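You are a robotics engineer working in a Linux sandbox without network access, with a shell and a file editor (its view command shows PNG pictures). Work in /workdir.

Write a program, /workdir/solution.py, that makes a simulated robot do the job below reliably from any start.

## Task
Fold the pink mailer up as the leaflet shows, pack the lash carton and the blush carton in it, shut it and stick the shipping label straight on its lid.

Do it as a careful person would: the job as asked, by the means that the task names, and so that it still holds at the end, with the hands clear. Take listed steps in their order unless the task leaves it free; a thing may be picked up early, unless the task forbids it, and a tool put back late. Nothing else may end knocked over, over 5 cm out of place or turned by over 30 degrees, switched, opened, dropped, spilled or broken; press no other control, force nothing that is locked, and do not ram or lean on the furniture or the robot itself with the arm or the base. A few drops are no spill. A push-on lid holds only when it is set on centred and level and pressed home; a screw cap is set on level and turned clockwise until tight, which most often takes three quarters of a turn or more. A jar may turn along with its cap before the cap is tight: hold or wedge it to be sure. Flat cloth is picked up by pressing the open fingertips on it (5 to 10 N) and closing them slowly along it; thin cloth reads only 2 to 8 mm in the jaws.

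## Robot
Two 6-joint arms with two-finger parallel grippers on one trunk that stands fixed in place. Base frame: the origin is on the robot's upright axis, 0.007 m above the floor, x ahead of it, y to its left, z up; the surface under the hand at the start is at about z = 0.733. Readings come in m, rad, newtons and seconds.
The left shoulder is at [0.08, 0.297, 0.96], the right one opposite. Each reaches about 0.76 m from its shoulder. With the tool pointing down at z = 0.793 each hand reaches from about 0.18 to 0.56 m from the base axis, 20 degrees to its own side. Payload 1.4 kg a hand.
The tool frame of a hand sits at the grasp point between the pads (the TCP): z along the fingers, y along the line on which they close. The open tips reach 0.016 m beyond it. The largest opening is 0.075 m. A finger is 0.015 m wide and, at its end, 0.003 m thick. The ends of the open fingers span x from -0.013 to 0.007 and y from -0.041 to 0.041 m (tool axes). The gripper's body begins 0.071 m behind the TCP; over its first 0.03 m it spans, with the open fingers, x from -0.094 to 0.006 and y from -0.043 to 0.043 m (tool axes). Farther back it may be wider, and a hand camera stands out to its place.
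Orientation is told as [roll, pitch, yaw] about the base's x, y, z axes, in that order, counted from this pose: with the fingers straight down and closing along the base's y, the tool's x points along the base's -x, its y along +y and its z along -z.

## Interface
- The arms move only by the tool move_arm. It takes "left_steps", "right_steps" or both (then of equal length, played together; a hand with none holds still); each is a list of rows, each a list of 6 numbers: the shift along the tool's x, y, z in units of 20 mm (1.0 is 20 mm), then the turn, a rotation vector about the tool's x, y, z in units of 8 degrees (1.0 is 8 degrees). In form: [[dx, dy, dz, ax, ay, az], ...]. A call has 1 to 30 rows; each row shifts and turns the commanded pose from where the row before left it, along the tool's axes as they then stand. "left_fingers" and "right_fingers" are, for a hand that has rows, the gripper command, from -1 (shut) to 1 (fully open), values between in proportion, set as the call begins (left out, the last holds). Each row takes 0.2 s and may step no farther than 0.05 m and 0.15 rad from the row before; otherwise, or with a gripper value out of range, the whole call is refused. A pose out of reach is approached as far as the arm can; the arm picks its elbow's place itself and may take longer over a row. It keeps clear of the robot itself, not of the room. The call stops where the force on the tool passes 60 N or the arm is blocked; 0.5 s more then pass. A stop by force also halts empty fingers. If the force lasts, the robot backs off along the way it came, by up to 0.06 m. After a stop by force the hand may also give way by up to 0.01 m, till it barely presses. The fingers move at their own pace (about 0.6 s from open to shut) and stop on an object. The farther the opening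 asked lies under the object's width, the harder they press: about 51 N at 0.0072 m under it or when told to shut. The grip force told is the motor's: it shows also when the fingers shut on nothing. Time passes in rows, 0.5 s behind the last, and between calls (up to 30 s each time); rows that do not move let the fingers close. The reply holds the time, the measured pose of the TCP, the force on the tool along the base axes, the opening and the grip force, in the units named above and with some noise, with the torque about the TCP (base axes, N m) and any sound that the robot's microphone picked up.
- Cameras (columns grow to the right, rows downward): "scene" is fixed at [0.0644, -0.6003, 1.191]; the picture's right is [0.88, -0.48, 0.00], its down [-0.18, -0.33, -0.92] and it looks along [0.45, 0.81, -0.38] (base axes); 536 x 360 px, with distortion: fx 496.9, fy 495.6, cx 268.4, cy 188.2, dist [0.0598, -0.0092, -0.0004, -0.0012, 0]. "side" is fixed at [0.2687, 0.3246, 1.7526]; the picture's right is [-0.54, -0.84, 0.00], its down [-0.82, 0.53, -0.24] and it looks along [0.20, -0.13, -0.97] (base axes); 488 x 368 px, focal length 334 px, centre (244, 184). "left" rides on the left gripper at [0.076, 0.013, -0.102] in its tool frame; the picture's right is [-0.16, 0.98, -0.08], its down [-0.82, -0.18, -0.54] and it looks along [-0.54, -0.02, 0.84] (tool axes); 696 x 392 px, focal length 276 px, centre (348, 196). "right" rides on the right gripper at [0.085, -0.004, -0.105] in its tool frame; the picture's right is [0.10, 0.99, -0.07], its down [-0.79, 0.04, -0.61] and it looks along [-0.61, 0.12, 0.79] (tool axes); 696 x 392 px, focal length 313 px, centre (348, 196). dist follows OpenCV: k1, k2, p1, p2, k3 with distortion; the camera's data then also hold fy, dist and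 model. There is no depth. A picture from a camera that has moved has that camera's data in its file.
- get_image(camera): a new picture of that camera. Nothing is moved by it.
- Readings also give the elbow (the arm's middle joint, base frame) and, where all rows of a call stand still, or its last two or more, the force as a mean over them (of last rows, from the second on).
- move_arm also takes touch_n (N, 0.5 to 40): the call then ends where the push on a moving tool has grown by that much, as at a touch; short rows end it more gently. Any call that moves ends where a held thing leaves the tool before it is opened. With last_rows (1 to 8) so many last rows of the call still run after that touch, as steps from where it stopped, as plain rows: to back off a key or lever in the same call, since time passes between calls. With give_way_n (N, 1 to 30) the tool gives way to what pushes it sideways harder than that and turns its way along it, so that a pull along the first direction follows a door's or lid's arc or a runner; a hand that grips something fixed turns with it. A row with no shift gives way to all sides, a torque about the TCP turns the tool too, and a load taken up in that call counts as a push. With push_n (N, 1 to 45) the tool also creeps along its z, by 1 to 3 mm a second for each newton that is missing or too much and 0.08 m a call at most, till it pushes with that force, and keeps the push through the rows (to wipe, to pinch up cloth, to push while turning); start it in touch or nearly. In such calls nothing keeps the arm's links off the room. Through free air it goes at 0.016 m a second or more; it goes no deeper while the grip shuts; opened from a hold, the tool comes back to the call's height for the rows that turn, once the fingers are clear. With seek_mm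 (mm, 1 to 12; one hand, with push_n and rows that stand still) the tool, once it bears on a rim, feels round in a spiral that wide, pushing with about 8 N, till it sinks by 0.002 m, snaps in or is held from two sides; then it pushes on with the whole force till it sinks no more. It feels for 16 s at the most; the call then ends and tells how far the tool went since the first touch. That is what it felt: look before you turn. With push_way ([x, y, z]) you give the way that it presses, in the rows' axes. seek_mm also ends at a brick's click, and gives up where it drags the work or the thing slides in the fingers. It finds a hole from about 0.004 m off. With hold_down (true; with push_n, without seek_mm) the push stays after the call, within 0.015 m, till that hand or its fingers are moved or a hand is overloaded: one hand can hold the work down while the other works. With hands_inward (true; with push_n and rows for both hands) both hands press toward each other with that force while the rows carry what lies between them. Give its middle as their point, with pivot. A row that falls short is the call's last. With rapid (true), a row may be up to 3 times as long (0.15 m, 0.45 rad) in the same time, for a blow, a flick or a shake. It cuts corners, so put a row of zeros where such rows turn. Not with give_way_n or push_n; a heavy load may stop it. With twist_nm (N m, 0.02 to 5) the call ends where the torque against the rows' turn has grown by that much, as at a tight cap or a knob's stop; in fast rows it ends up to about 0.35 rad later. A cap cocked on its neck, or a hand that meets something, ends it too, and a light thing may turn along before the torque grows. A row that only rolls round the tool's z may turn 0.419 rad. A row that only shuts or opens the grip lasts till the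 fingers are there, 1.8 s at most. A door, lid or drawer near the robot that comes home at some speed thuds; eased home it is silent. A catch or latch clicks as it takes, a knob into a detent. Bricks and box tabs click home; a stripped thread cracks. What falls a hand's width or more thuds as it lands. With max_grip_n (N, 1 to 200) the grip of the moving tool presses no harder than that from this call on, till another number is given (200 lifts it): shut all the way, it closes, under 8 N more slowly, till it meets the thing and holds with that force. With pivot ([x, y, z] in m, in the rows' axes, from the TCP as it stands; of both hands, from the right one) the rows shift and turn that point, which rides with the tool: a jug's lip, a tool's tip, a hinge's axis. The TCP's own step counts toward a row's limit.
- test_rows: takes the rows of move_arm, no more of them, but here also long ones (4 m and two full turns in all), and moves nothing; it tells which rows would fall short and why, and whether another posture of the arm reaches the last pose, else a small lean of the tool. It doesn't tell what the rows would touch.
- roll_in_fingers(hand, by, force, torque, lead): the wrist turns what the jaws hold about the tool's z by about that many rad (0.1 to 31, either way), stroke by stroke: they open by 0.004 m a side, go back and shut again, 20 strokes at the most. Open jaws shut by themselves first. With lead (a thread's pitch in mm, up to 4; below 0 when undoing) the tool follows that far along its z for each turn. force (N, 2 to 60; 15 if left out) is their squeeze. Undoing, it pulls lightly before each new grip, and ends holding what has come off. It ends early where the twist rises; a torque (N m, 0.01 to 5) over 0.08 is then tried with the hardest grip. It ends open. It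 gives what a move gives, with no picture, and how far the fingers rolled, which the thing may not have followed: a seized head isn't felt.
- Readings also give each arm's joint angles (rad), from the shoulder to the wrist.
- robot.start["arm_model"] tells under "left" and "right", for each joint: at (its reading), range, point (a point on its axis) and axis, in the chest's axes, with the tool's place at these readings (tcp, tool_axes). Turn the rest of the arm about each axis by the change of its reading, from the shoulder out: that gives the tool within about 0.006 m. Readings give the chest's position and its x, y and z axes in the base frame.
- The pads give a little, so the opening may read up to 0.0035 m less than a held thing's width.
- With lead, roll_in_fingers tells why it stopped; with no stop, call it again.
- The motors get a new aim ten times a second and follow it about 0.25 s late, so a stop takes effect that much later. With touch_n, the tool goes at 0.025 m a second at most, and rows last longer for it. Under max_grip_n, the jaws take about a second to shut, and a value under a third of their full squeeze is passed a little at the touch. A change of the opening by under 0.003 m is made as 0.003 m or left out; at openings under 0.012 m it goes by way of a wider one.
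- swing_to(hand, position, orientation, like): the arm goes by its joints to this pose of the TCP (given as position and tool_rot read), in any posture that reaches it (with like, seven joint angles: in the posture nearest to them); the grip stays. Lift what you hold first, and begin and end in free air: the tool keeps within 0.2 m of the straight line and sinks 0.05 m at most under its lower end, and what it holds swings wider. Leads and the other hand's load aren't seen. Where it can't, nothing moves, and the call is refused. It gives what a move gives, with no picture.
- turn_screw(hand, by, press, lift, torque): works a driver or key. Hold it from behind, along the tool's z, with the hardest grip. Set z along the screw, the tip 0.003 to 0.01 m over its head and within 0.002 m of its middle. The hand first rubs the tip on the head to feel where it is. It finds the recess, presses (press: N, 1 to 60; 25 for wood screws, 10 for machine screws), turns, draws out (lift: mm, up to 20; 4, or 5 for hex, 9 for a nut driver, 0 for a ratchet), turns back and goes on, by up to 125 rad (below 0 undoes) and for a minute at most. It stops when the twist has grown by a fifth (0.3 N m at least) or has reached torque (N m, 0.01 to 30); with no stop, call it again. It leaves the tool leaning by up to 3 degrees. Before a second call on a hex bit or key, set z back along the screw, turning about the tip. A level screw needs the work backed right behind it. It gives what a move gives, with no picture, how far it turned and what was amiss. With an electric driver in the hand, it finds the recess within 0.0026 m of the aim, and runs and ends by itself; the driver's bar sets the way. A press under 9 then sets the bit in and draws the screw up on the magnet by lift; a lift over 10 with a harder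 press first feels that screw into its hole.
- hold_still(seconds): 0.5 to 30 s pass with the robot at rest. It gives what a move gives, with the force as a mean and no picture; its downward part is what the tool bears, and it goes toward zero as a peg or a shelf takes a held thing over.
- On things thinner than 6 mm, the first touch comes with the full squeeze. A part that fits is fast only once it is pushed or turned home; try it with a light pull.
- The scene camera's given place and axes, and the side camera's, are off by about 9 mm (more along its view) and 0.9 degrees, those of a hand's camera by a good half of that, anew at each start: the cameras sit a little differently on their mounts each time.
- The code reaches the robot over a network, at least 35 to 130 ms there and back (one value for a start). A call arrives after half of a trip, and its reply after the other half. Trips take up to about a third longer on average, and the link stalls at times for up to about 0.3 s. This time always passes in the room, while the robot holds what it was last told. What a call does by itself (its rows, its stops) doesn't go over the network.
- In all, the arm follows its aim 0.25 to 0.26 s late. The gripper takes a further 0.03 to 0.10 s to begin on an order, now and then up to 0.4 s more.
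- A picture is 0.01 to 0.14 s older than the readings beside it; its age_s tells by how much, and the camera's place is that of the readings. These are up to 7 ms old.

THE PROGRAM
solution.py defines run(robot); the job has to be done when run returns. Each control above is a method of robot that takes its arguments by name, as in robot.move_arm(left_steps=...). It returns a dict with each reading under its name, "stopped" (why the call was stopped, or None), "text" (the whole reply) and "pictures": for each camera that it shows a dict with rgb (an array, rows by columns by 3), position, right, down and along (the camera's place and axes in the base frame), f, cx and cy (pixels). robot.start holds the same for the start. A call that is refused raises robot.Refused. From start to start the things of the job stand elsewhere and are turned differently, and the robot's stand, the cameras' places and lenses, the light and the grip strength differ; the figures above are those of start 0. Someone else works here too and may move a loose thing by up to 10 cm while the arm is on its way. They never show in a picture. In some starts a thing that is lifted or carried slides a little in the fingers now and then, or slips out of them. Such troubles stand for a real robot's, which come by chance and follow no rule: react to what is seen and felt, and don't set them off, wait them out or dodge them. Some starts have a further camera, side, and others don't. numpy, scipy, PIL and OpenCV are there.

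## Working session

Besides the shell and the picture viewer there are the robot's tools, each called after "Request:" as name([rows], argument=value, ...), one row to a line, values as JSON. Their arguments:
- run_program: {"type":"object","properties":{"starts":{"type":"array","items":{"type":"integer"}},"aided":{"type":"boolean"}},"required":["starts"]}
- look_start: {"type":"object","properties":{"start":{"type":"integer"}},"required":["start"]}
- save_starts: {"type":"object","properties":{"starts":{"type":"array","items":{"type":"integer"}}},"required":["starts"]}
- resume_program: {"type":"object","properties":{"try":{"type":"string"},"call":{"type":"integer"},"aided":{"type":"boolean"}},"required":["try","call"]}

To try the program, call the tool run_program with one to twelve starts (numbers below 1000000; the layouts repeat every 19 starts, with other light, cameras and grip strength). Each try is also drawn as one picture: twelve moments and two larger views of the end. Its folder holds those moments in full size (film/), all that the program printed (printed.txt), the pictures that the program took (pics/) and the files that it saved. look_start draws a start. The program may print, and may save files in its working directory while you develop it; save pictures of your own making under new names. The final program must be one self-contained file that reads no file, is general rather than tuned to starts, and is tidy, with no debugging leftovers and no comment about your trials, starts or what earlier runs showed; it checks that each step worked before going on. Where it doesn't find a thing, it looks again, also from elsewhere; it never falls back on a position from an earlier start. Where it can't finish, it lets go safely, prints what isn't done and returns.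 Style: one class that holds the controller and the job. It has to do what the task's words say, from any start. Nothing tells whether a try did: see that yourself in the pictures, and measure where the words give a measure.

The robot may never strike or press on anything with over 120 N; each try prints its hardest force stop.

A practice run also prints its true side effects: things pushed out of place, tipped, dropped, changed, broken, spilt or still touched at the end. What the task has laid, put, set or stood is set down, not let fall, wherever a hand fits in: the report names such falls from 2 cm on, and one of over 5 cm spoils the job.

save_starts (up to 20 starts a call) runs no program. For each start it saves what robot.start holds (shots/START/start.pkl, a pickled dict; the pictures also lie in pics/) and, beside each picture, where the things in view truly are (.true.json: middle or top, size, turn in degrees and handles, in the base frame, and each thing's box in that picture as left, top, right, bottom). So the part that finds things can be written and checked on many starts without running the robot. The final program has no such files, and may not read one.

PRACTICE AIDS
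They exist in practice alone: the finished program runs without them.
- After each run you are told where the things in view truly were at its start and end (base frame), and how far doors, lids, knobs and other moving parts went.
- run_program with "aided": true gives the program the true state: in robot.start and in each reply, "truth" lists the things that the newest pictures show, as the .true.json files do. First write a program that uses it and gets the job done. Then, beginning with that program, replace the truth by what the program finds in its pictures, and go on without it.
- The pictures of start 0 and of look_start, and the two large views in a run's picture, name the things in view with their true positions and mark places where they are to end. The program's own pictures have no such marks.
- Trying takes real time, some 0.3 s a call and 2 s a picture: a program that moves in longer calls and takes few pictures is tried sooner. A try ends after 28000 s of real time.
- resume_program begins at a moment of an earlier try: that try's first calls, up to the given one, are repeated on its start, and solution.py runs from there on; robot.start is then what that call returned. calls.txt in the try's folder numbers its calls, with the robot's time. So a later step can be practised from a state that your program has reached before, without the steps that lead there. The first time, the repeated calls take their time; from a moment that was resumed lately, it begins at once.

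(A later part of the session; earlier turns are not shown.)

```bash
cd /workdir; sed -n '/^PANELS/,/^SWING/p' src/a_head.py; sed -n 65,71p src/a_head.py; grep -n -i "tab" rep.py | cut -c1-330 | grep -v table
```

```text
PANELS = {
    "floor": (None, (0, 0), 0, [(-98.2, -56.5), (98.2, -56.5), (98.2, 56.5), (-98.2, 56.5)]),
    "front": ("floor", (0, -1), 56.5, [(95, -56.5), (-95, -56.5), (-95, -119.4), (95, -119.4)]),
    "back": ("floor", (0, 1), 56.5, [(-95, 56.5), (95, 56.5), (95, 119.4), (-95, 119.4)]),
    "lid": ("back", (0, 1), 119.4, [(-87.2, 119.4), (87.2, 119.4), (87.2, 229.2), (-87.2, 229.2)]),
    "tuck": ("lid", (0, 1), 229.2, [(-82, 229.2), (82, 229.2), (82, 270), (76, 281), (66, 286),
                                    (-66, 286), (-76, 281), (-82, 270)]),
    **{f"{side} {name}": (parent.format(side), (-sign, 0), crease, [(-sign * x, y) for x, y in corners])
       for side, sign in SIDE.items() for name, parent, crease, corners in (
           ("front ear", "front", 95, [(95, -59.5), (95, -117.5), (123, -115.5), (147, -101.5), (147, -62.5)]),
           ("back ear", "back", 95, [(95, 59.5), (95, 117.5), (123, 115.5), (147, 101.5), (147, 62.5)]),
           ("outer", "floor", 98.2, [(98.2, -58), (98.2, 58), (161.3, 58), (161.3, -58)]),
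           ("top", "{} outer", 161.3, [(161.3, -53.6), (161.3, 53.6), (168, 53.6), (168, -53.6)]),
           ("inner", "{} top", 168, [(168, -53.6), (168, 53.6), (229, 51.3), (229, -51.3)]),
           ("wing", "lid", 87.2, [(87.2, 222.5), (87.2, 122), (98, 124.5), (110, 131.5), (121, 142.5),
                                  (131, 155), (140.3, 170), (140.3, 205)]))}}

# How far the creases that don't stay within 0 to 100 degrees may be found bent.
SWING = {"ear": (-56, 101), "lid": (-52, 93), "wing": (-12, 113), "tuck": (-12, 113)}
HALF_OUTLINE = np.array([
    (12, -119.5), (95, -119.5), (95, -117.5), (123, -115.5), (147, -101.5), (147, -62.5), (144, -58),
    (161.3, -58), (161.3, -53.6), (168, -53.6), (229, -51.3), (229, -40), (231.5, -38), (231.5, -20),
    (229, -18), (229, 18), (231.5, 20), (231.5, 38), (229, 40), (229, 51.3), (168, 53.6), (161.3, 53.6),
    (161.3, 58), (144, 58), (147, 62.5), (147, 101.5), (123, 115.5), (95, 117.5), (91, 119.4), (87.2, 122),
    (98, 124.5), (110, 131.5), (121, 142.5), (131, 155), (140.3, 170), (140.3, 205), (87.2, 222.5),
    (87.2, 229.2), (82, 229.2), (82, 266), (80.5, 273.7), (76.1, 280.1), (69.7, 284.5), (62, 286)])
```

```bash
cd /workdir && cat > t95.py <<'EOF'
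from t74 import *
import re
for d in sorted(glob.glob('runs/119_*'))+sorted(glob.glob('runs/110_*')):
    run=d[5:]; lines=open(d+'/out.txt').read().split('\n'); out=[]
    for i,l in enumerate(lines):
        m=re.match(r'\[(\d+) [\d.]+\] pressed 16 (.)',l)
        if m and len(out)<3:
            h='left' if m[2]=='l' else 'right'; j=job(run,int(m[1])); T=invert(j.box)@j.tip(h)
            prev=[x for x in lines[:i] if 'pressed 14' in x][-1]; g=lambda s,k:re.search(k+r'=(\d+)',s)[1]
            out.append(f"{h[0]} {g(prev,h[0]+'wt')}>{g(l,h[0]+'wt')} bw{g(l,'bw')} y{T[1,3]:.0f} z{T[2,3]:.0f} p{np.arctan2(T[1,2],-T[2,2])/DEG:.0f}")
    if out: print(run,' | '.join(out))
EOF
python3 t95.py; sed -n 36,45p src/a_head.py; grep -n "geom" rep.py | sed -n 1,8p | cut -c1-520
```

```text
119_start304 l 79>80 bw88 y-11 z8 p32
119_start306 r 74>80 bw87 y-8 z11 p33
119_start307 r 69>66 bw83 y-5 z9 p33 | r 63>62 bw85 y-4 z8 p34 | r 62>61 bw91 y-7 z8 p33
119_start308 r 79>81 bw89 y-5 z11 p34
119_start309 r 76>78 bw86 y-5 z9 p34
119_start310 l 74>80 bw89 y-7 z8 p33
119_start311 r 72>69 bw82 y-6 z10 p33 | r 67>66 bw82 y-9 z10 p33 | r 61>59 bw82 y-9 z9 p33
119_start315 l 76>80 bw89 y-9 z9 p33
119_start318 r 71>69 bw84 y-3 z10 p34 | r 73>76 bw84 y-2 z11 p35
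119_start321 r 74>79 bw87 y-6 z9 p34
110_start307 r 75>77 bw86 y-7 z9 p33 | l 74>76 bw88 y-5 z8 p34
110_start308 r 75>80 bw87 y-4 z11 p34 | l 76>80 bw89 y-6 z8 p33
110_start310 r 77>78 bw88 y-6 z8 p34 | l 76>80 bw89 y-5 z7 p33
110_start314 r 71>76 bw87 y-10 z8 p33
110_start316 r 73>76 bw87 y-10 z9 p33
110_start317 r 76>77 bw86 y-7 z10 p33 | l 78>81 bw89 y-6 z7 p33
110_start318 r 71>69 bw84 y-4 z10 p34 | r 71>75 bw84 y0 z10 p35
110_start319 r 72>75 bw87 y-7 z11 p34 | l 80>80 bw88 y-7 z8 p33
110_start320 r 75>82 bw88 y-7 z9 p33 | l 74>80 bw89 y-7 z9 p33
110_start321 r 74>80 bw88 y-6 z9 p34 | l 75>81 bw89 y-7 z7 p33

# The arm's shape as rows of balls: the frame that carries a row, its first and last ball (x, y, z, radius), its count.
SHAPE = [(frame, np.linspace(first, last, count)) for frame, first, last, count in (
    (6, (0, 0, 10, 6), (-8, 0, -50, 16), 5), (6, (-12, 0, -4, 6), (-79, 0, -55, 10), 5),
    (6, (-85, -35, -67, 11), (-85, 35, -67, 11), 4), (6, (-5, -35, -67, 11), (-5, 35, -67, 11), 4),
    (6, (-45, -33, -67, 13), (-45, 33, -67, 13), 3), (6, (-44, 0, -100, 30), (-44, 0, -166, 33), 4),
    (6, (92, 0, -115, 20), (92, 0, -115, 20), 1), (6, (65, 0, -112, 8), (0, 0, -108, 8), 4),
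    (3, (20, 0, -74, 34), (64, 0, -74, 36), 3), (3, (0, -20, 0, 33), (0, 20, 0, 33), 2),
    (2, (0, 0, 40, 45), (205, 0, 60, 35), 6))]

61:            return f'<geom name="{name}#{len(meshes)}" type="mesh" mesh="m{len(meshes)-1}" class="{cls}" {extra}/>'
81:        X=f'''<mujoco><compiler angle="radian"/><option timestep="0.002" integrator="implicitfast" cone="elliptic" impratio="10" iterations="60" tolerance="1e-9"><flag multiccd="enable"/></option><default><geom solref="0.004 1" solimp="0.98 0.998 0.0005"/>
82:        <default class="card"><geom density="170" friction="{muc}"/></default><default class="arm"><geom mass="0" friction="{muf}" priority="2"/></default><default class="pad"><geom mass="0" friction="{mu} 0.03 0.01" condim="4" priority="3"/></default></default>
83:        <asset>{"".join(meshes)}</asset><worldbody><geom name="table#" type="plane" size="2 2 1" pos="0 0 {z}" friction="{mut}" priority="1"/>{W}</worldbody><actuator>{act}</actuator>{eq}</mujoco>'''
91:        s.gn=[m.geom(i).name.split('#')[0] for i in range(m.ngeom)]; s.play(.2); s.start=s.reply(); s.start['time']=0
115:                    a1,b1=sorted(s.gn[x] for x in d.contact.geom[i])
118:                        if a1[2:]=='pad' and b1 in S.PANELS and f[0]>1: pads.setdefault((h,b1),set()).add(max(d.contact.geom[i]))
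161:        P=[(S.carry(s.frame(int(s.m.geom(n).bodyid[0])),V),colour(n)) for n,V in s.verts if 'upper' not in n]; F=s.frame('floor')
```

```bash
cd /workdir && python3 - <<'EOF'
from ed import sub
sub('h_job','''                if not self.rolled:
                    self.right_back_wall(hand)''','''                if not self.rolled and O('rb',1):
                    self.right_back_wall(hand)''')
EOF
./m.sh walls n=9 nokeep=1 k=1 rb=0 fails=1 2>&1 | H='lbe|lfe|liw|low|lwt|l|llw|rlw|rfe|rbe' W=260 ./y.sh | sed -n '/ 105 r/,$p' | sed -E 's/ L\.[a-z]+>[a-z]+:[0-9]+//g; s/right_//g' | head -16; sed -n 70,80p rep.py | cut -c1-600
```

```text
39 105 r[4 1 -1] w58.1 box[-1 0 0] 0 bw=78 fw=88 riw=37 row=87 rwt=70 | R.tip>inner:4
40 48 r[2 -1 -6] w48.0 box[-1 0 0] 0 bw=78 fw=88 riw=67 row=87 rwt=69 | R.tip>inner:4 R.pad>inner:4
41 38 r[1 -6 -6] w38.1 box[-1 -1 0] 0 bw=79 fw=88 riw=84 row=88 rwt=67 | R.pad>outer:5 R.pad>inner:4
42 29 r[0 -8 -1] w29.2 box[-1 -1 0] 0 bw=79 fw=88 riw=96 row=88 rwt=65 | R.pad>outer:4 R.pad>inner:2
43 soft 24 r[-1 -6 -2] w8.2 box[-2 1 0] 1 bw=80 fw=88 riw=120 row=90 rwt=60 | R.pad>outer:23 R.pad>inner:21 R.fin>outer:11 R.fin>inner:7
44 pressed 14 r[-5 -9 -3] w14.9 box[-2 1 0] 1 bw=81 fw=88 riw=102 row=89 rwt=72 | R.pad>outer:19 R.pad>inner:9 R.slider>top:14
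45 pressed 12 r[-5 -9 -3] w15.1 box[-2 1 0] 1 bw=81 fw=88 riw=101 row=89 rwt=73 | R.pad>outer:14 R.slider>top:7 R.pad>inner:25
46 pressed 14 r[-6 -9 -3] w16.7 box[-2 1 0] 1 bw=81 fw=88 riw=98 row=89 rwt=75 | R.pad>outer:6 R.slider>top:11 R.pad>inner:8
47 pressed 16 r[-7 -9 -3] w18.4 box[-2 1 0] 1 bw=81 fw=88 riw=95 row=88 rwt=77 | R.pad>outer:6 R.slider>top:12 R.pad>inner:8
48 pressed 22 r[-8 -10 -4] w20.0 box[-2 1 0] 1 bw=81 fw=88 riw=91 row=88 rwt=79 | R.pad>outer:6 R.slider>top:17 R.pad>inner:8
52 seen 0% bw=82 fw=88 riw=86 row=88 rwt=82 | R.pad>outer:3 R.slider>top:4 R.pad>inner:4
54 6 r[1 -3 2] w0.0 bw=82 fw=88 riw=85 row=88 rwt=82 | R.tip>top:26
55 15 r[2 -3 1] w0.0 bw=82 fw=88 riw=85 row=88 rwt=83 | R.tip>top:16
56 25 r[2 -3 1] w0.0 bw=82 fw=87 riw=84 row=88 rwt=83 | R.tip>top:26
57 off bw=82 fw=87 riw=84 row=88 rwt=83 | R.tip>top:26
59 soft 24 r[-6 0 2] w18.3 box[-2 2 0] 0 bw=82 fw=87 riw=89 row=88 rwt=80 | R.pad>outer:25 R.pad>inner:26
                W+=f'<body pos="{v(p/1e3)}" gravcomp="1"><inertial pos="{v(S.LINKS[i]/2e3)}" mass="{[.2,1.4,1,.45,.4,.7][i]}" diaginertia=".001 .001 .001"/><joint name="{h}{i}" axis="{v(np.eye(3)[S.AXES[i]])}" armature="{[.03,.002][i>2]}" damping="{[5.5,5.5,5,.75,.75,.6][i]}" frictionloss="{jf*[.25,.4,.3,.04,.04,.04][i]}"/>'+''.join(g(H+a,V,'arm') for a,V in ARM.get(i,[])); p=S.LINKS[i]
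                act+=f'<position joint="{h}{i}" kp="{S.STIFFNESS[i]/1e3/(1+S.GIVE[i])}"/>'
            W+=f'<body name="{h}" pos="{v(p/1e3)}" xyaxes="-1 0 0 0 1 0">'+''.join(g(H+a,V,'arm') for a,V in ARM[6])
            for q in(-1,1):
                W+=f'<body name="{h}f{q}" gravcomp="1"><inertial pos="0 0 -.03" mass=".07" diaginertia="3e-5 3e-5 3e-5"/><joint name="{h}f{q}" type="slide" axis="0 {q} 0" range="0 .0375" damping="300" armature="1" solreflimit="0.004 1"/>'+''.join(g(H+['tip','fing','fin','fin','fin','pad'][i],V,['arm','pad'][i==5]) for i,V in enumerate(finger(q)))+'</body>'
                act+=f'<position joint="{h}f{q}" kp="14000" forcerange="-51 51"/>'
            eq+=f'<equality><joint joint1="{h}f1" joint2="{h}f-1" solref="0.004 1"/></equality><contact><exclude body1="{h}f1" body2="{h}f-1"/></contact>'
            W+='</body>'*7; eq+='<equality>'+''.join(f'<weld name="{h}>{k}" body1="{h}" body2="{k}" active="false" solref="0.004 1" solimp="0.995 0.999 0.001" torquescale="0.05"/>' for k in S.PANELS)+'</equality>'
        for nm in('lash carton','blush carton','label feeder'):
            t=T[nm]; a=np.array(t['size'])*500
            W+=f'<body name="{nm}" pos="{v(t["centre"])}" euler="0 0 {t["yaw"]*D}">'+('<freejoint/>' if 'carton' in nm else '')+g(nm,box(-a[0],a[0],-a[1],a[1],-a[2],a[2]),'card','density="400"')+'</body>'
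```

```bash
cd /workdir && python3 mk.py 119_start307 195 soft; cat > dev/e35.py <<'EOF'
LOWB=[]
def experiment(j,tag):
    self=j; hand='right'
    def st(t):
        T=invert(j.box)@j.tip(hand); status(j,f"{t} y{T[1,3]:.0f} z{T[2,3]:.0f} p{np.arctan2(T[1,2],-T[2,2])/DEG:.0f} M{(j.box[:3,:3].T@j.reading[hand+'_torque'])[0]:.2f}",hand)
    def astride(z, press, y=22, pitch=1.0, at=-38):
        return self.near(hand, (-95, y, z), (0, pitch, -1), push=(0, 0, -press), at=(-95, at, 66))
    self.move(fingers={hand:0},squeeze=4,**{hand:[self.goal[hand]]*2+[astride(24,0)]*2}); st('pitched')
    for p in (8,14,20,26):
        self.move(**{hand:[astride(16,p)]*2}); st(p)
    j.look('left'); j.look('scene')
    self.move(**{hand:[astride(20,0)]}); st(0)
    self.let_go(hand, (0, -20, 90), 40); st('off')
EOF
./build.sh dev/e35.py
```

```text
284.5 {'left': array([[  0.        ,   0.        , -12.5       ],
       [233.66413415, 133.24990205,   0.        ]]), 'right': array([[0., 0., 1.],
       [0., 0., 0.]])}
```

Request:
resume_program(try="119_start307", call=195, aided=true)

```text
start 307: the program ran to its end; ended at 295 s after 9 calls; force stops 0; side effects: order box front is still touched; picture: runs/121_start307/film.png
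truly, at the start (base frame, m): pink mailer middle [0.447, 0.092, 0.732], turned -61.0 degrees; lash carton middle [0.367, 0.349, 0.739], turned -21.0 degrees; pink mailer inside top [0.45, 0.093, 0.733], turned -61.0 degrees; blush carton middle [0.655, 0.348, 0.739], turned 36.0 degrees; shipping label middle [0.482, -0.341, 0.805], turned -98.0 degrees; pink mailer front wall middle [0.37, 0.05, 0.732], turned to 0.0 degrees (shut 90.0, open 0.0); pink mailer right front ear middle [0.428, -0.055, 0.732], turned to -0.0 degrees (shut 90.0, open 0.0); pink mailer left wall top middle [0.368, 0.236, 0.732], turned to 0.0 degrees (shut 90.0, open 0.0); pink mailer left inner wall middle [0.352, 0.266, 0.732], turned to 0.0 degrees (shut 90.0, open 0.0); pink mailer left outer wall middle [0.385, 0.206, 0.732], turned to -0.0 degrees (shut 90.0, open 0.0); pink mailer left front ear middle [0.313, 0.155, 0.732], turned to -0.0 degrees (shut 90.0, open 0.0); pink mailer left back ear middle [0.466, 0.238, 0.732], turned to 0.0 degrees (shut 90.0, open 0.0); pink mailer right outer wall middle [0.509, -0.023, 0.732], turned to -0.0 degrees (shut 90.0, open 0.0); pink mailer right wall top middle [0.526, -0.053, 0.732], turned to 0.0 degrees (shut 90.0, open 0.0); pink mailer right inner wall middle [0.542, -0.083, 0.732], turned to 0.0 degrees (shut 90.0, open 0.0); pink mailer back wall middle [0.524, 0.134, 0.732], turned to -0.0 degrees (shut 90.0, open 0.0)
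truly, at the end (base frame, m): pink mailer middle [0.418, 0.075, 0.732], turned -89.0 degrees; lash carton middle [0.342, 0.4, 0.739], turned 19.0 degrees; pink mailer inside top [0.422, 0.075, 0.733], turned -89.0 degrees; blush carton middle [0.655, 0.348, 0.739], turned 36.0 degrees; shipping label middle [0.482, -0.341, 0.805], turned -98.0 degrees; pink mailer right inner wall middle [0.42, -0.034, 0.8], turned to 65.6 degrees (shut 90.0, open 0.0); pink mailer left front ear middle [0.365, 0.192, 0.762], turned to 18.7 degrees (shut 90.0, open 0.0); pink mailer front wall middle [0.359, 0.074, 0.763], turned to 85.0 degrees (shut 90.0, open 0.0); pink mailer right wall top middle [0.42, -0.063, 0.785], turned to 39.7 degrees (shut 90.0, open 0.0); pink mailer right front ear middle [0.385, -0.021, 0.764], turned to 89.4 degrees (shut 90.0, open 0.0); pink mailer right outer wall middle [0.42, -0.043, 0.756], turned to 51.4 degrees (shut 90.0, open 0.0); pink mailer left outer wall middle [0.416, 0.205, 0.732], turned to 0.0 degrees (shut 90.0, open 0.0); pink mailer right back ear middle [0.455, -0.022, 0.765], turned to 84.8 degrees (shut 90.0, open 0.0); pink mailer right lid wing middle [0.524, -0.034, 0.833], turned to 0.0 degrees (shut 90.0, open 0.0); pink mailer left wall top middle [0.415, 0.239, 0.732], turned to 0.7 degrees (shut 90.0, open 0.0); pink mailer back wall middle [0.479, 0.076, 0.763], turned to 82.5 degrees (shut 90.0, open 0.0)
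truly, parts that move: pink mailer front wall turns from 90 (shut) to 0 (open) degrees: 0 at the start, 0 to 123.8 on the way, 85 at the end; pink mailer right front ear turns from 90 (shut) to 0 (open) degrees: -0 at the start, -1.4 to 170.1 on the way, 89.4 at the end; pink mailer left wall top turns from 90 (shut) to 0 (open) degrees: 0 at the start, 0 to 6 on the way, 0.7 at the end; pink mailer left inner wall turns from 90 (shut) to 0 (open) degrees: 0 at the start, 0 to 3.2 on the way, 0.8 at the end; pink mailer left outer wall turns from 90 (shut) to 0 (open) degrees: -0 at the start, -12.4 to 2.6 on the way, 0 at the end; pink mailer left front ear turns from 90 (shut) to 0 (open) degrees: -0 at the start, -0 to 44.4 on the way, 18.7 at the end; pink mailer left back ear turns from 90 (shut) to 0 (open) degrees: 0 at the start, -78.6 to 44.5 on the way, -37.3 at the end; pink mailer right outer wall turns from 90 (shut) to 0 (open) degrees: -0 at the start, -0.6 to 90.4 on the way, 51.4 at the end
```

```bash
cd /workdir && cat $(ls -d runs/*/ | tail -1)out.txt | sed -E 's/ (lbe|lfe|l|rfe|rbe)=-?[0-9]+//g' | cut -c1-170
```

```text
resumed /workdir/runs/119_start307/state_195_mid.pkl
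[196 286.6] pitched y6 z16 p42 M-0.09 r[ -4 -16 -8] F[-1 -3 -1] w9.3 box[-4 4 0] 3 bw=83 fw=85 riw=111 row=90 rwt=69
[197 287.9] 8 y5 z10 p42 M-0.04 r[ -7 -17 -6] F[-1 -3 7] w9.2 box[-4 3 0] 3 bw=82 fw=85 riw=112 row=90 rwt=68
[198 288.9] 14 y6 z11 p42 M-0.29 r[ -9 -16 -5] F[-2 -3 13] w9.2 box[-4 3 0] 3 bw=82 fw=85 riw=111 row=90 rwt=69
[199 290.0] 20 y6 z12 p42 M-0.49 r[-10 -16 -4] F[-1 -4 21] w9.2 box[-4 3 0] 3 bw=82 fw=84 riw=111 row=90 rwt=69
[200 291.1] 26 y4 z9 p42 M-0.71 r[ -8 -18 -7] F[-1 -3 25] w9.2 box[-4 3 0] 3 bw=82 fw=84 riw=110 row=90 rwt=70
[203 293.0] 0 y7 z10 p42 M-0.07 r[ -4 -15 -10] F[-3 -1 0] w9.3 box[-4 4 0] 3 bw=83 fw=84 riw=110 row=90 rwt=70
[204 295.1] off y0 z105 p45 M0.02 r[ 3 -2 -5] F[-0 1 -2] w40.2 box[-5 1 0] 2 bw=82 fw=85 riw=66 row=51 rwt=40
```

```bash
cd /workdir && ls runs/121_start307/pics | head; python3 - <<'EOF'
import cv2,glob,numpy as np
fs=sorted(glob.glob('/workdir/runs/121_start307/pics/*.png'))
a=cv2.imread([f for f in fs if 'scene' in f][-1]); b=cv2.imread([f for f in fs if 'left' in f][-1])
a=cv2.resize(a[130:330,170:420],None,fx=2.5,fy=2.5,interpolation=cv2.INTER_CUBIC); b=cv2.resize(b,None,fx=500/392,fy=500/392)
cv2.imwrite('/workdir/v/p121.png',np.hstack([a,b[:500]]))
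EOF
```

```text
236_left.json
236_left.png
237_scene.json
237_scene.png
```

View /workdir/v/p121.png

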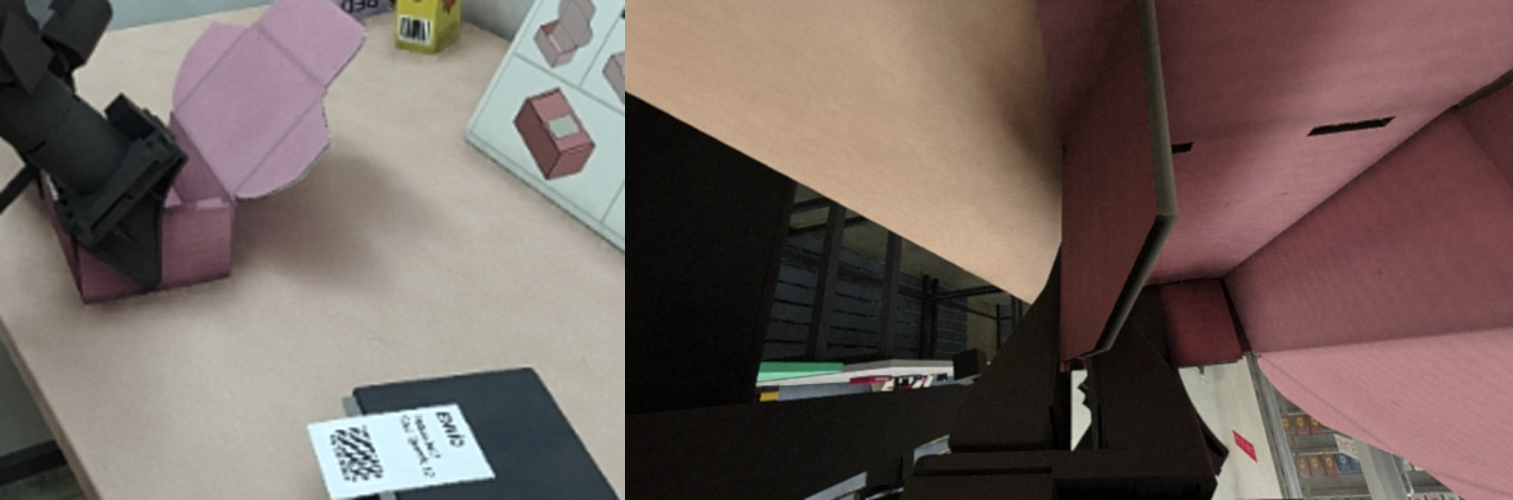

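```bash
cd /workdir && cat > dev/e35.py <<'EOF'
LOWB=[]
def experiment(j,tag):
    self=j; hand='right'
    def st(t):
        T=invert(j.box)@j.tip(hand); status(j,f"{t} y{T[1,3]:.0f} z{T[2,3]:.0f} p{np.arctan2(T[1,2],-T[2,2])/DEG:.0f} M{(j.box[:3,:3].T@j.reading[hand+'_torque'])[0]:.2f}",hand)
    def astride(z, press, y=32, pitch=1.15, at=-34):
        return self.near(hand, (-95, y, z), (0, pitch, -1), push=(0, 1.5, -press), at=(-95, at, 66) if press else None)
    self.move(fingers={hand:16},squeeze=200,**{hand:[self.goal[hand]]*2+[astride(26,0)]*2}); st('pitched')
    self.move(fingers={hand:0},squeeze=6,**{hand:[astride(24,0)]*4}); st('shut')
    for p in (8,14,20,26):
        self.move(**{hand:[astride(14,p)]*2}); st(p)
    j.look('scene')
    self.move(**{hand:[astride(16,0)]}); st(0)
    self.let_go(hand, (0, -50, 80), 40); st('off')
EOF
./build.sh dev/e35.py
```

```text
(no output)
```

Request:
resume_program(try="119_start307", call=195, aided=true)

```text
start 307: the program ran to its end; ended at 298 s after 10 calls; force stops 0; side effects: order box front is still touched; picture: runs/122_start307/film.png
truly, at the start (base frame, m): pink mailer middle [0.447, 0.092, 0.732], turned -61.0 degrees; lash carton middle [0.367, 0.349, 0.739], turned -21.0 degrees; pink mailer inside top [0.45, 0.093, 0.733], turned -61.0 degrees; blush carton middle [0.655, 0.348, 0.739], turned 36.0 degrees; shipping label middle [0.482, -0.341, 0.805], turned -98.0 degrees; pink mailer front wall middle [0.37, 0.05, 0.732], turned to 0.0 degrees (shut 90.0, open 0.0); pink mailer right front ear middle [0.428, -0.055, 0.732], turned to -0.0 degrees (shut 90.0, open 0.0); pink mailer left wall top middle [0.368, 0.236, 0.732], turned to 0.0 degrees (shut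 90.0, open 0.0); pink mailer left inner wall middle [0.352, 0.266, 0.732], turned to 0.0 degrees (shut 90.0, open 0.0); pink mailer left outer wall middle [0.385, 0.206, 0.732], turned to -0.0 degrees (shut 90.0, open 0.0); pink mailer left front ear middle [0.313, 0.155, 0.732], turned to -0.0 degrees (shut 90.0, open 0.0); pink mailer left back ear middle [0.466, 0.238, 0.732], turned to 0.0 degrees (shut 90.0, open 0.0); pink mailer right outer wall middle [0.509, -0.023, 0.732], turned to -0.0 degrees (shut 90.0, open 0.0); pink mailer right wall top middle [0.526, -0.053, 0.732], turned to 0.0 degrees (shut 90.0, open 0.0); pink mailer right inner wall middle [0.542, -0.083, 0.732], turned to 0.0 degrees (shut 90.0, open 0.0); pink mailer back wall middle [0.524, 0.134, 0.732], turned to -0.0 degrees (shut 90.0, open 0.0)
truly, at the end (base frame, m): pink mailer middle [0.416, 0.071, 0.732], turned -91.0 degrees; lash carton middle [0.342, 0.4, 0.739], turned 19.0 degrees; blush carton middle [0.655, 0.348, 0.739], turned 36.0 degrees; shipping label middle [0.482, -0.341, 0.805], turned -98.0 degrees; pink mailer right inner wall middle [0.414, -0.037, 0.799], turned to 68.1 degrees (shut 90.0, open 0.0); pink mailer left front ear middle [0.368, 0.191, 0.762], turned to 18.8 degrees (shut 90.0, open 0.0); pink mailer front wall middle [0.357, 0.072, 0.763], turned to 86.0 degrees (shut 90.0, open 0.0); pink mailer right wall top middle [0.413, -0.066, 0.785], turned to 38.8 degrees (shut 90.0, open 0.0); pink mailer right front ear middle [0.381, -0.023, 0.764], turned to 89.4 degrees (shut 90.0, open 0.0); pink mailer right outer wall middle [0.414, -0.047, 0.757], turned to 51.7 degrees (shut 90.0, open 0.0); pink mailer right back ear middle [0.45, -0.027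, 0.765], turned to 84.8 degrees (shut 90.0, open 0.0); pink mailer left outer wall middle [0.419, 0.201, 0.732], turned to -0.0 degrees (shut 90.0, open 0.0); pink mailer right lid wing middle [0.518, -0.041, 0.833], turned to 0.0 degrees (shut 90.0, open 0.0); pink mailer back wall middle [0.477, 0.07, 0.763], turned to 82.5 degrees (shut 90.0, open 0.0); pink mailer left back ear middle [0.494, 0.184, 0.76], turned to -37.3 degrees (shut 90.0, open 0.0); pink mailer left inner wall middle [0.42, 0.27, 0.733], turned to 0.8 degrees (shut 90.0, open 0.0)
truly, parts that move: pink mailer front wall turns from 90 (shut) to 0 (open) degrees: 0 at the start, 0 to 86.1 on the way, 86 at the end; pink mailer right front ear turns from 90 (shut) to 0 (open) degrees: -0 at the start, -0 to 89.9 on the way, 89.4 at the end; pink mailer left wall top turns from 90 (shut) to 0 (open) degrees: 0 at the start, 0 to 0 on the way, 0 at the end; pink mailer left inner wall turns from 90 (shut) to 0 (open) degrees: 0 at the start, 0 to 0.8 on the way, 0.8 at the end; pink mailer left outer wall turns from 90 (shut) to 0 (open) degrees: -0 at the start, -0 to 0.1 on the way, -0 at the end; pink mailer left front ear turns from 90 (shut) to 0 (open) degrees: -0 at the start, -0 to 18.8 on the way, 18.8 at the end; pink mailer left back ear turns from 90 (shut) to 0 (open) degrees: 0 at the start, -37.3 to 0 on the way, -37.3 at the end; pink mailer right outer wall turns from 90 (shut) to 0 (open) degrees: -0 at the start, -0 to 90.3 on the way, 51.7 at the end
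```

```bash
cd /workdir && cat $(ls -d runs/*/ | tail -1)out.txt | sed -E 's/ (lbe|lfe|l|rfe|rbe)=-?[0-9]+//g' | cut -c1-170
```

```text
resumed /workdir/runs/119_start307/state_195_mid.pkl
[196 286.4] pitched y34 z31 p49 M-0.10 r[-4 2 5] F[-0 -1 1] w15.9 box[0 1 0] 1 bw=82 fw=86 riw=108 row=90 rwt=62
[197 288.3] shut y36 z31 p50 M0.02 r[-3 4 7] F[-1 -2 1] w8.5 box[-1 1 0] 1 bw=82 fw=85 riw=115 row=90 rwt=65
[198 289.6] 8 y36 z33 p51 M0.03 r[-5 4 19] F[ 2 -7 15] w8.5 box[-1 1 0] 1 bw=82 fw=85 riw=115 row=90 rwt=65
[199 290.6] 14 y37 z34 p52 M0.07 r[-7 5 20] F[ 3 -8 19] w8.5 box[-1 1 0] 1 bw=82 fw=85 riw=115 row=90 rwt=65
[200 291.7] 20 y37 z32 p53 M0.11 r[-8 5 18] F[ 2 -7 24] w8.9 box[-1 1 0] 1 bw=82 fw=85 riw=115 row=90 rwt=65
[201 292.8] 26 y36 z24 p52 M-0.11 r[-7 4 10] F[ 0 -5 26] w8.7 box[-1 1 0] 1 bw=82 fw=85 riw=114 row=90 rwt=65
[203 294.6] 0 y38 z27 p52 M0.16 r[-3 6 11] F[ 1 -4 3] w8.5 box[-1 1 0] 1 bw=82 fw=85 riw=114 row=90 rwt=66
[205 297.5] off y-17 z95 p49 M0.01 r[ 0 1 -1] F[-1 2 -2] w39.6 box[-1 -1 0] -0 bw=82 fw=86 riw=68 row=52 rwt=39
```

```bash
cd /workdir && cat > dev/e35.py <<'EOF'
LOWB=[]
def experiment(j,tag):
    self=j; hand='right'
    def st(t):
        T=invert(j.box)@j.tip(hand); status(j,f"{t} y{T[1,3]:.0f} z{T[2,3]:.0f} p{np.arctan2(T[1,2],-T[2,2])/DEG:.0f} M{(j.box[:3,:3].T@j.reading[hand+'_torque'])[0]:.2f} g{j.reading[hand+'_finger_force']:.0f}",hand)
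    def astride(z, press, y=27, pitch=1.15, at=-38):
        return self.near(hand, (-95, y, z), (0, pitch, -1), push=(0, 1, -press), at=(-95, at, 66) if press else None)
    self.move(fingers={hand:16},squeeze=200,**{hand:[self.goal[hand]]*2+[astride(20,0)]*2}); st('pitched')
    for p in (6,14):
        self.move(**{hand:[astride(14,p)]*2}); st(p)
    self.move(**{hand:[astride(14,4)]*2}); st(4)
    self.move(fingers={hand:0},squeeze=24,**{hand:[astride(14,4)]*4}); st('shut')
    for p in (8,14,20,26):
        self.move(fingers={hand:0},squeeze=6,**{hand:[astride(14,p)]*3}); st(p)
    j.look('scene')
    self.move(**{hand:[astride(16,0)]}); st(0)
    self.let_go(hand, (0, -50, 80), 40); st('off')
EOF
./build.sh dev/e35.py
```

```text
(no output)
```

Request:
resume_program(try="119_start307", call=195, aided=true)

```text
start 307: the program ran to its end; ended at 302 s after 13 calls; force stops 0; side effects: order box front is still touched; picture: runs/123_start307/film.png
truly, at the start (base frame, m): pink mailer middle [0.447, 0.092, 0.732], turned -61.0 degrees; lash carton middle [0.367, 0.349, 0.739], turned -21.0 degrees; pink mailer inside top [0.45, 0.093, 0.733], turned -61.0 degrees; blush carton middle [0.655, 0.348, 0.739], turned 36.0 degrees; shipping label middle [0.482, -0.341, 0.805], turned -98.0 degrees; pink mailer front wall middle [0.37, 0.05, 0.732], turned to 0.0 degrees (shut 90.0, open 0.0); pink mailer right front ear middle [0.428, -0.055, 0.732], turned to -0.0 degrees (shut 90.0, open 0.0); pink mailer left wall top middle [0.368, 0.236, 0.732], turned to 0.0 degrees (shut 90.0, open 0.0); pink mailer left inner wall middle [0.352, 0.266, 0.732], turned to 0.0 degrees (shut 90.0, open 0.0); pink mailer left outer wall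 middle [0.385, 0.206, 0.732], turned to -0.0 degrees (shut 90.0, open 0.0); pink mailer left front ear middle [0.313, 0.155, 0.732], turned to -0.0 degrees (shut 90.0, open 0.0); pink mailer left back ear middle [0.466, 0.238, 0.732], turned to 0.0 degrees (shut 90.0, open 0.0); pink mailer right outer wall middle [0.509, -0.023, 0.732], turned to -0.0 degrees (shut 90.0, open 0.0); pink mailer right wall top middle [0.526, -0.053, 0.732], turned to 0.0 degrees (shut 90.0, open 0.0); pink mailer right inner wall middle [0.542, -0.083, 0.732], turned to 0.0 degrees (shut 90.0, open 0.0); pink mailer back wall middle [0.524, 0.134, 0.732], turned to -0.0 degrees (shut 90.0, open 0.0)
truly, at the end (base frame, m): pink mailer middle [0.416, 0.071, 0.732], turned -91.0 degrees; lash carton middle [0.342, 0.4, 0.739], turned 19.0 degrees; blush carton middle [0.655, 0.348, 0.739], turned 36.0 degrees; shipping label middle [0.482, -0.341, 0.805], turned -98.0 degrees; pink mailer right inner wall middle [0.414, -0.038, 0.801], turned to 62.9 degrees (shut 90.0, open 0.0); pink mailer left front ear middle [0.368, 0.19, 0.762], turned to 18.8 degrees (shut 90.0, open 0.0); pink mailer front wall middle [0.357, 0.072, 0.763], turned to 86.0 degrees (shut 90.0, open 0.0); pink mailer right front ear middle [0.38, -0.024, 0.764], turned to 89.4 degrees (shut 90.0, open 0.0); pink mailer right wall top middle [0.413, -0.066, 0.785], turned to 41.1 degrees (shut 90.0, open 0.0); pink mailer right outer wall middle [0.413, -0.047, 0.757], turned to 51.8 degrees (shut 90.0, open 0.0); pink mailer left outer wall middle [0.419, 0.201, 0.732], turned to 0.0 degrees (shut 90.0, open 0.0); pink mailer right back ear middle [0.45, -0.027, 0.765], turned to 84.8 degrees (shut 90.0, open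 0.0); pink mailer back wall middle [0.477, 0.069, 0.763], turned to 82.4 degrees (shut 90.0, open 0.0); pink mailer right lid wing middle [0.518, -0.042, 0.833], turned to 0.0 degrees (shut 90.0, open 0.0); pink mailer left back ear middle [0.494, 0.184, 0.76], turned to -37.3 degrees (shut 90.0, open 0.0); pink mailer left inner wall middle [0.42, 0.27, 0.733], turned to 0.8 degrees (shut 90.0, open 0.0)
truly, parts that move: pink mailer front wall turns from 90 (shut) to 0 (open) degrees: 0 at the start, 0 to 86.2 on the way, 86 at the end; pink mailer right front ear turns from 90 (shut) to 0 (open) degrees: -0 at the start, -0 to 91 on the way, 89.4 at the end; pink mailer left wall top turns from 90 (shut) to 0 (open) degrees: 0 at the start, 0 to 0 on the way, 0 at the end; pink mailer left inner wall turns from 90 (shut) to 0 (open) degrees: 0 at the start, 0 to 0.8 on the way, 0.8 at the end; pink mailer left outer wall turns from 90 (shut) to 0 (open) degrees: -0 at the start, -0 to 0.1 on the way, 0 at the end; pink mailer left front ear turns from 90 (shut) to 0 (open) degrees: -0 at the start, -0 to 18.8 on the way, 18.8 at the end; pink mailer left back ear turns from 90 (shut) to 0 (open) degrees: 0 at the start, -37.3 to 0 on the way, -37.3 at the end; pink mailer right outer wall turns from 90 (shut) to 0 (open) degrees: -0 at the start, -0 to 90.4 on the way, 51.8 at the end
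```

```bash
cd /workdir && cat $(ls -d runs/*/ | tail -1)out.txt | sed -E 's/ (lbe|lfe|l|rfe|rbe)=-?[0-9]+//g' | cut -c1-170
```

```text
resumed /workdir/runs/119_start307/state_195_mid.pkl
[196 286.5] pitched y28 z24 p49 M-0.09 g1 r[-5 1 4] F[-1 -0 1] w15.9 box[0 2 0] 1 bw=82 fw=86 riw=109 row=90 rwt=63
[197 287.6] 6 y28 z24 p49 M-0.43 g1 r[-7 1 10] F[-2 -1 9] w15.9 box[0 2 0] 1 bw=82 fw=86 riw=101 row=89 rwt=72
[198 288.8] 14 y29 z25 p50 M-0.90 g0 r[-9 2 11] F[ 1 -3 17] w15.9 box[0 2 0] 1 bw=82 fw=86 riw=100 row=89 rwt=73
[199 290.1] 4 y29 z24 p50 M-0.39 g1 r[-6 2 10] F[ 1 -3 9] w16.1 box[0 2 0] 1 bw=82 fw=86 riw=100 row=89 rwt=73
[200 291.7] shut y29 z24 p50 M-1.11 g21 r[-6 2 10] F[ 2 -4 13] w13.7 box[0 2 0] 1 bw=82 fw=86 riw=104 row=90 rwt=70
[201 293.0] 8 y29 z24 p50 M-0.76 g7 r[-7 2 10] F[ 3 -4 14] w13.9 box[0 2 0] 1 bw=82 fw=85 riw=104 row=90 rwt=70
[202 294.3] 14 y30 z25 p50 M-0.51 g7 r[-8 3 11] F[ 2 -4 18] w13.9 box[0 2 0] 1 bw=82 fw=85 riw=104 row=90 rwt=70
[203 295.6] 20 y29 z25 p50 M-1.37 g7 r[-9 2 11] F[ 1 -2 24] w13.9 box[0 2 0] 1 bw=82 fw=85 riw=104 row=90 rwt=70
[204 296.8] 26 y26 z20 p49 M-1.02 g7 r[-8 -1 6] F[ 2 -5 28] w13.9 box[0 2 0] 1 bw=82 fw=85 riw=104 row=90 rwt=70
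[206 298.6] 0 y29 z23 p50 M-0.29 g7 r[-5 2 7] F[-0 -3 4] w13.9 box[0 2 0] 1 bw=82 fw=85 riw=104 row=90 rwt=70
[208 302.0] off y-24 z94 p49 M0.01 g0 r[-1 -1 -2] F[-3 2 -2] w39.8 box[-1 -1 0] -0 bw=82 fw=86 riw=63 row=52 rwt=41
```

```bash
cd /workdir && cat > dev/e35.py <<'EOF'
LOWB=[]
def experiment(j,tag):
    self=j; hand='right'
    def st(t):
        T=invert(j.box)@j.tip(hand); status(j,f"{t} y{T[1,3]:.0f} z{T[2,3]:.0f} p{np.arctan2(T[1,2],-T[2,2])/DEG:.0f} M{(j.box[:3,:3].T@j.reading[hand+'_torque'])[0]:.2f} g{j.reading[hand+'_finger_force']:.0f}",hand)
    def astride(z, press, y=24, pitch=0.9, at=-30):
        return self.near(hand, (-97, y, z), (0, pitch, -1), push=(0, 0, -press), at=(-95, at, 66) if press else None)
    self.move(fingers={hand:16},squeeze=200,**{hand:[self.goal[hand]]*2+[astride(21,0)]*2}); st('pitched')
    for w,s in ((0,3),(10.5,7),(10.5,200)):
        self.move(fingers={hand:w},squeeze=s,**{hand:[astride(21,0)]*3}); st(f'shut {w} {s}')
        if s<200: self.move(fingers={hand:16},squeeze=200,**{hand:[astride(21,0)]*2})
    for p in (4,10,16,22):
        self.move(**{hand:[astride(17,p)]*2}); st(p)
    self.move(**{hand:[astride(17,0)]}); st(0)
    self.let_go(hand, (0, -45, 85), 40); st('off')
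EOF
./build.sh dev/e35.py
```

```text
(no output)
```

Request:
resume_program(try="119_start307", call=195, aided=true)

```text
start 307: the program ran to its end; ended at 301 s after 12 calls; force stops 0; side effects: order box front is still touched; picture: runs/124_start307/film.png
truly, at the start (base frame, m): pink mailer middle [0.447, 0.092, 0.732], turned -61.0 degrees; lash carton middle [0.367, 0.349, 0.739], turned -21.0 degrees; pink mailer inside top [0.45, 0.093, 0.733], turned -61.0 degrees; blush carton middle [0.655, 0.348, 0.739], turned 36.0 degrees; shipping label middle [0.482, -0.341, 0.805], turned -98.0 degrees; pink mailer front wall middle [0.37, 0.05, 0.732], turned to 0.0 degrees (shut 90.0, open 0.0); pink mailer right front ear middle [0.428, -0.055, 0.732], turned to -0.0 degrees (shut 90.0, open 0.0); pink mailer left wall top middle [0.368, 0.236, 0.732], turned to 0.0 degrees (shut 90.0, open 0.0); pink mailer left inner wall middle [0.352, 0.266, 0.732], turned to 0.0 degrees (shut 90.0, open 0.0); pink mailer left outer wall middle [0.385, 0.206, 0.732], turned to -0.0 degrees (shut 90.0, open 0.0); pink mailer left front ear middle [0.313, 0.155, 0.732], turned to -0.0 degrees (shut 90.0, open 0.0); pink mailer left back ear middle [0.466, 0.238, 0.732], turned to 0.0 degrees (shut 90.0, open 0.0); pink mailer right outer wall middle [0.509, -0.023, 0.732], turned to -0.0 degrees (shut 90.0, open 0.0); pink mailer right wall top middle [0.526, -0.053, 0.732], turned to 0.0 degrees (shut 90.0, open 0.0); pink mailer right inner wall middle [0.542, -0.083, 0.732], turned to 0.0 degrees (shut 90.0, open 0.0); pink mailer back wall middle [0.524, 0.134, 0.732], turned to -0.0 degrees (shut 90.0, open 0.0)
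truly, at the end (base frame, m): pink mailer middle [0.416, 0.072, 0.732], turned -90.0 degrees; lash carton middle [0.342, 0.4, 0.739], turned 19.0 degrees; blush carton middle [0.655, 0.348, 0.739], turned 36.0 degrees; shipping label middle [0.482, -0.341, 0.805], turned -98.0 degrees; pink mailer left front ear middle [0.367, 0.191, 0.762], turned to 18.8 degrees (shut 90.0, open 0.0); pink mailer right wall top middle [0.416, -0.023, 0.796], turned to 75.8 degrees (shut 90.0, open 0.0); pink mailer front wall middle [0.358, 0.072, 0.763], turned to 86.9 degrees (shut 90.0, open 0.0); pink mailer right front ear middle [0.383, -0.023, 0.763], turned to 89.5 degrees (shut 90.0, open 0.0); pink mailer right inner wall middle [0.416, -0.02, 0.765], turned to 103.3 degrees (shut 90.0, open 0.0); pink mailer right outer wall middle [0.416, -0.027, 0.763], turned to 89.7 degrees (shut 90.0, open 0.0); pink mailer left outer wall middle [0.417, 0.202, 0.732], turned to 0.0 degrees (shut 90.0, open 0.0); pink mailer right back ear middle [0.451, -0.023, 0.765], turned to 89.5 degrees (shut 90.0, open 0.0); pink mailer back wall middle [0.477, 0.072, 0.763], turned to 83.1 degrees (shut 90.0, open 0.0); pink mailer right lid wing middle [0.519, -0.039, 0.834], turned to 0.0 degrees (shut 90.0, open 0.0); pink mailer left back ear middle [0.492, 0.187, 0.76], turned to -37.3 degrees (shut 90.0, open 0.0); pink mailer left inner wall middle [0.417, 0.271, 0.733], turned to 0.8 degrees (shut 90.0, open 0.0)
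truly, parts that move: pink mailer front wall turns from 90 (shut) to 0 (open) degrees: 0 at the start, 0 to 86.9 on the way, 86.9 at the end; pink mailer right front ear turns from 90 (shut) to 0 (open) degrees: -0 at the start, -0 to 89.7 on the way, 89.5 at the end; pink mailer left wall top turns from 90 (shut) to 0 (open) degrees: 0 at the start, 0 to 0 on the way, 0 at the end; pink mailer left inner wall turns from 90 (shut) to 0 (open) degrees: 0 at the start, 0 to 0.8 on the way, 0.8 at the end; pink mailer left outer wall turns from 90 (shut) to 0 (open) degrees: -0 at the start, -0 to 0.1 on the way, 0 at the end; pink mailer left front ear turns from 90 (shut) to 0 (open) degrees: -0 at the start, -0 to 18.8 on the way, 18.8 at the end; pink mailer left back ear turns from 90 (shut) to 0 (open) degrees: 0 at the start, -37.3 to 0 on the way, -37.3 at the end; pink mailer right outer wall turns from 90 (shut) to 0 (open) degrees: -0 at the start, -0 to 90.2 on the way, 89.7 at the end
```

```bash
cd /workdir && cat $(ls -d runs/*/ | tail -1)out.txt | sed -E 's/ (lbe|lfe|l|rfe|rbe)=-?[0-9]+//g' | cut -c1-170
```

```text
resumed /workdir/runs/119_start307/state_195_mid.pkl
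[196 286.3] pitched y19 z23 p41 M-0.10 g0 r[-6 -5 2] F[-0 -0 1] w15.9 box[0 1 0] 1 bw=82 fw=86 riw=109 row=90 rwt=64
[197 288.0] shut 0 3 y20 z23 p41 M0.07 g6 r[-5 -4 2] F[-0 -2 1] w9.2 box[-1 -0 0] 1 bw=82 fw=86 riw=114 row=90 rwt=66
[199 290.5] shut 10.5 7 y23 z24 p42 M-0.07 g1 r[-6 -1 3] F[-0 -0 1] w10.6 box[-2 -0 0] 1 bw=82 fw=87 riw=113 row=90 rwt=65
[201 293.5] shut 10.5 200 y23 z24 p42 M-0.01 g1 r[-5 -1 3] F[ 0 0 -0] w10.3 box[-2 -0 0] 1 bw=82 fw=87 riw=114 row=90 rwt=64
[202 294.5] 4 y19 z15 p41 M-0.11 g1 r[-6 -5 -2] F[-1 -1 3] w10.3 box[-2 -0 0] 1 bw=82 fw=87 riw=115 row=90 rwt=65
[203 295.6] 10 y19 z15 p41 M-0.39 g0 r[-8 -5 -2] F[-2 2 6] w10.2 box[-2 -0 0] 1 bw=82 fw=87 riw=111 row=90 rwt=69
[204 296.6] 16 y20 z15 p41 M-0.69 g0 r[-9 -4 -2] F[-3 0 12] w10.2 box[-2 -0 0] 1 bw=82 fw=87 riw=108 row=90 rwt=72
[205 297.7] 22 y18 z13 p41 M-0.91 g0 r[-8 -6 -4] F[-2 2 18] w10.0 box[-2 -1 0] 1 bw=83 fw=87 riw=102 row=90 rwt=78
[206 299.1] 0 y20 z14 p41 M-0.00 g0 r[-5 -4 -3] F[-0 0 -3] w10.2 box[-2 -1 0] 1 bw=83 fw=87 riw=103 row=90 rwt=77
[207 301.2] off y-21 z100 p42 M0.07 g0 r[-1 0 -2] F[ 1 1 -3] w40.2 box[-2 -1 0] 1 bw=83 fw=87 riw=103 row=90 rwt=76
```

```bash
cd /workdir && python3 - <<'EOF'
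from ed import sub
sub('e_fold','''push=(0, 0, -press), at=(-95, -25, 63) if press > 10 else None)''','''push=(0, 0, -press), at=(-95, -30, 66) if press > 8 else None)''')
sub('e_fold','''            for width, squeeze, press in ((0, 7, 14), (0, 200, 12), (0, 7, 14), (12.5, 7, 16), (12.5, 7, 22)):
                if not self.clicked():
                    self.move(fingers={hand: width}, squeeze=squeeze, **{hand: [astride(12, 10, p) for p in (2, 2, 4, press, press, press, 2)]}); status(self, f"pressed {press}", hand)
        self.move(**{hand: [astride(14, 10, 0)]})
        self.let_go(hand, (0, -20, 90), 40)
''','''            for width in (15, 10.5):
                self.move(fingers={hand: width}, squeeze=200, **{hand: [self.goal[hand]] * 2 + [astride(21, 4, 0, 24, 0.9)]}); status(self, f"palm {width}", hand)
            for press in (14, 22, 30):
                if not self.clicked():
                    self.move(**{hand: [astride(17, 4, press, 24, 0.9)] * 2}); status(self, f"pressed {press}", hand)
        self.let_go(hand, (0, -40, 85), 40)
''')
sub('e_fold','''rocking to lift its tabs over the floor, and presses them in."""''','''rocking to lift its tabs over the floor.

        With the jaws just loose, the hand's palm then presses the tabs into their slots.
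        """''')
sub('h_job'," and O('rb',1)","")
EOF
./m.sh walls n=9 nokeep=1 k=2 fails=1 2>&1 | H='lbe|lfe|l|llw|rlw|rfe|rbe' W=230 ./y.sh | grep -E "soft|palm|pressed|TROU|DONE|GHOST|heard|FEED" | sed -E 's/right_//g; s/left_//g' | head -20; grep -B14 -m1 "outer wall stayed down" runs/119_start306/out.txt | H='rbe|rfe|riw|row|rwt|l' ./y.sh
```

```text
47 soft 24 r[-3 -6 -2] w14.6 box[-3 1 0] 1 bw=82 fw=89 riw=112 row=86 rwt=71 | R.pad>outer:26 R.pad>inner:25 R.fin>inner:9 R.pad>front_ear:26 R.fin>outer:2
48 soft 36 r[-5 -5 -2] w14.5 box[-5 3 0] 1 bw=82 fw=88 riw=112 row=86 rwt=71 | R.pad>front_ear:27 R.fin>outer:24 R.pad>outer:33
49 soft 200 r[-5 -4 -2] w14.3 box[-5 5 0] 1 bw=82 fw=87 riw=112 row=86 rwt=71 | R.pad>front_ear:25 R.pad>outer:34 R.fin>outer:10
50 soft 200 r[-5 -3 -2] w14.2 box[-5 5 0] 0 bw=82 fw=87 riw=112 row=86 rwt=71 | R.pad>front_ear:26 R.pad>outer:25 R.fin>outer:9
 ! 52 251.3 ['heard: click, click']
TROUBLE build_side:1890 the inner wall did not lock
285 round l[0 3 2] w0.0 box[1 -1 0] 0 bw=88 fw=90 lbe=90 lfe=15
286 at l[-2 2 1] w0.0 box[1 -1 0] 0 bw=88 fw=90 lbe=90 lfe=15
287 90 l[4 -8 2] w0.0 box[1 -1 0] 0 bw=88 fw=90 lbe=90 lfe=98
288 140 l[-7 -4 1] w0.0 box[1 -1 0] 0 bw=88 fw=90 lbe=90 lfe=160
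289 off l[0 0 -1] w0.0 box[1 -1 0] 0 bw=88 fw=90 lbe=90 lfe=84
295 seen 2% box[1 -1 0] -1 bw=88 fw=90 lbe=90 lfe=84 llw=4
296 by l[-2 2 3] w66.2 box[1 -1 0] -1 bw=88 fw=90 lbe=90 lfe=84
 ! 298 431.7 ['stopped in row 1 (right hand): the held thing left the tool; the commanded pose is now the measured one']
299 lifted r[1 -2 -3] w0.0 box[3 1 0] -1 bw=89 fw=90 lfe=84
300 at l[0 0 1] w66.2 box[3 1 0] -1 bw=89 fw=90 lbe=90 lfe=84
302 pinch l[8 3 11] w0.0 r[33 -29 -36] w0.0 box[46 -38 0] -6 bw=89 fw=89 lbe=89 lfe=84
303 up l[29 10 12] w0.0 r[31 -32 -36] w0.0 box[45 -39 0] -7 bw=89 fw=89 lbe=89 lfe=84 llw=4
305 off l[0 3 0] w29.9 r[33 -31 -36] w0.0 box[45 -40 0] -7 bw=89 fw=89 lbe=89 lfe=84
311 seen 2% box[1 0 0] 0 bw=89 fw=89 lbe=89 lfe=84 llw=4
TROUBLE build_side:1873 the outer wall stayed down
```

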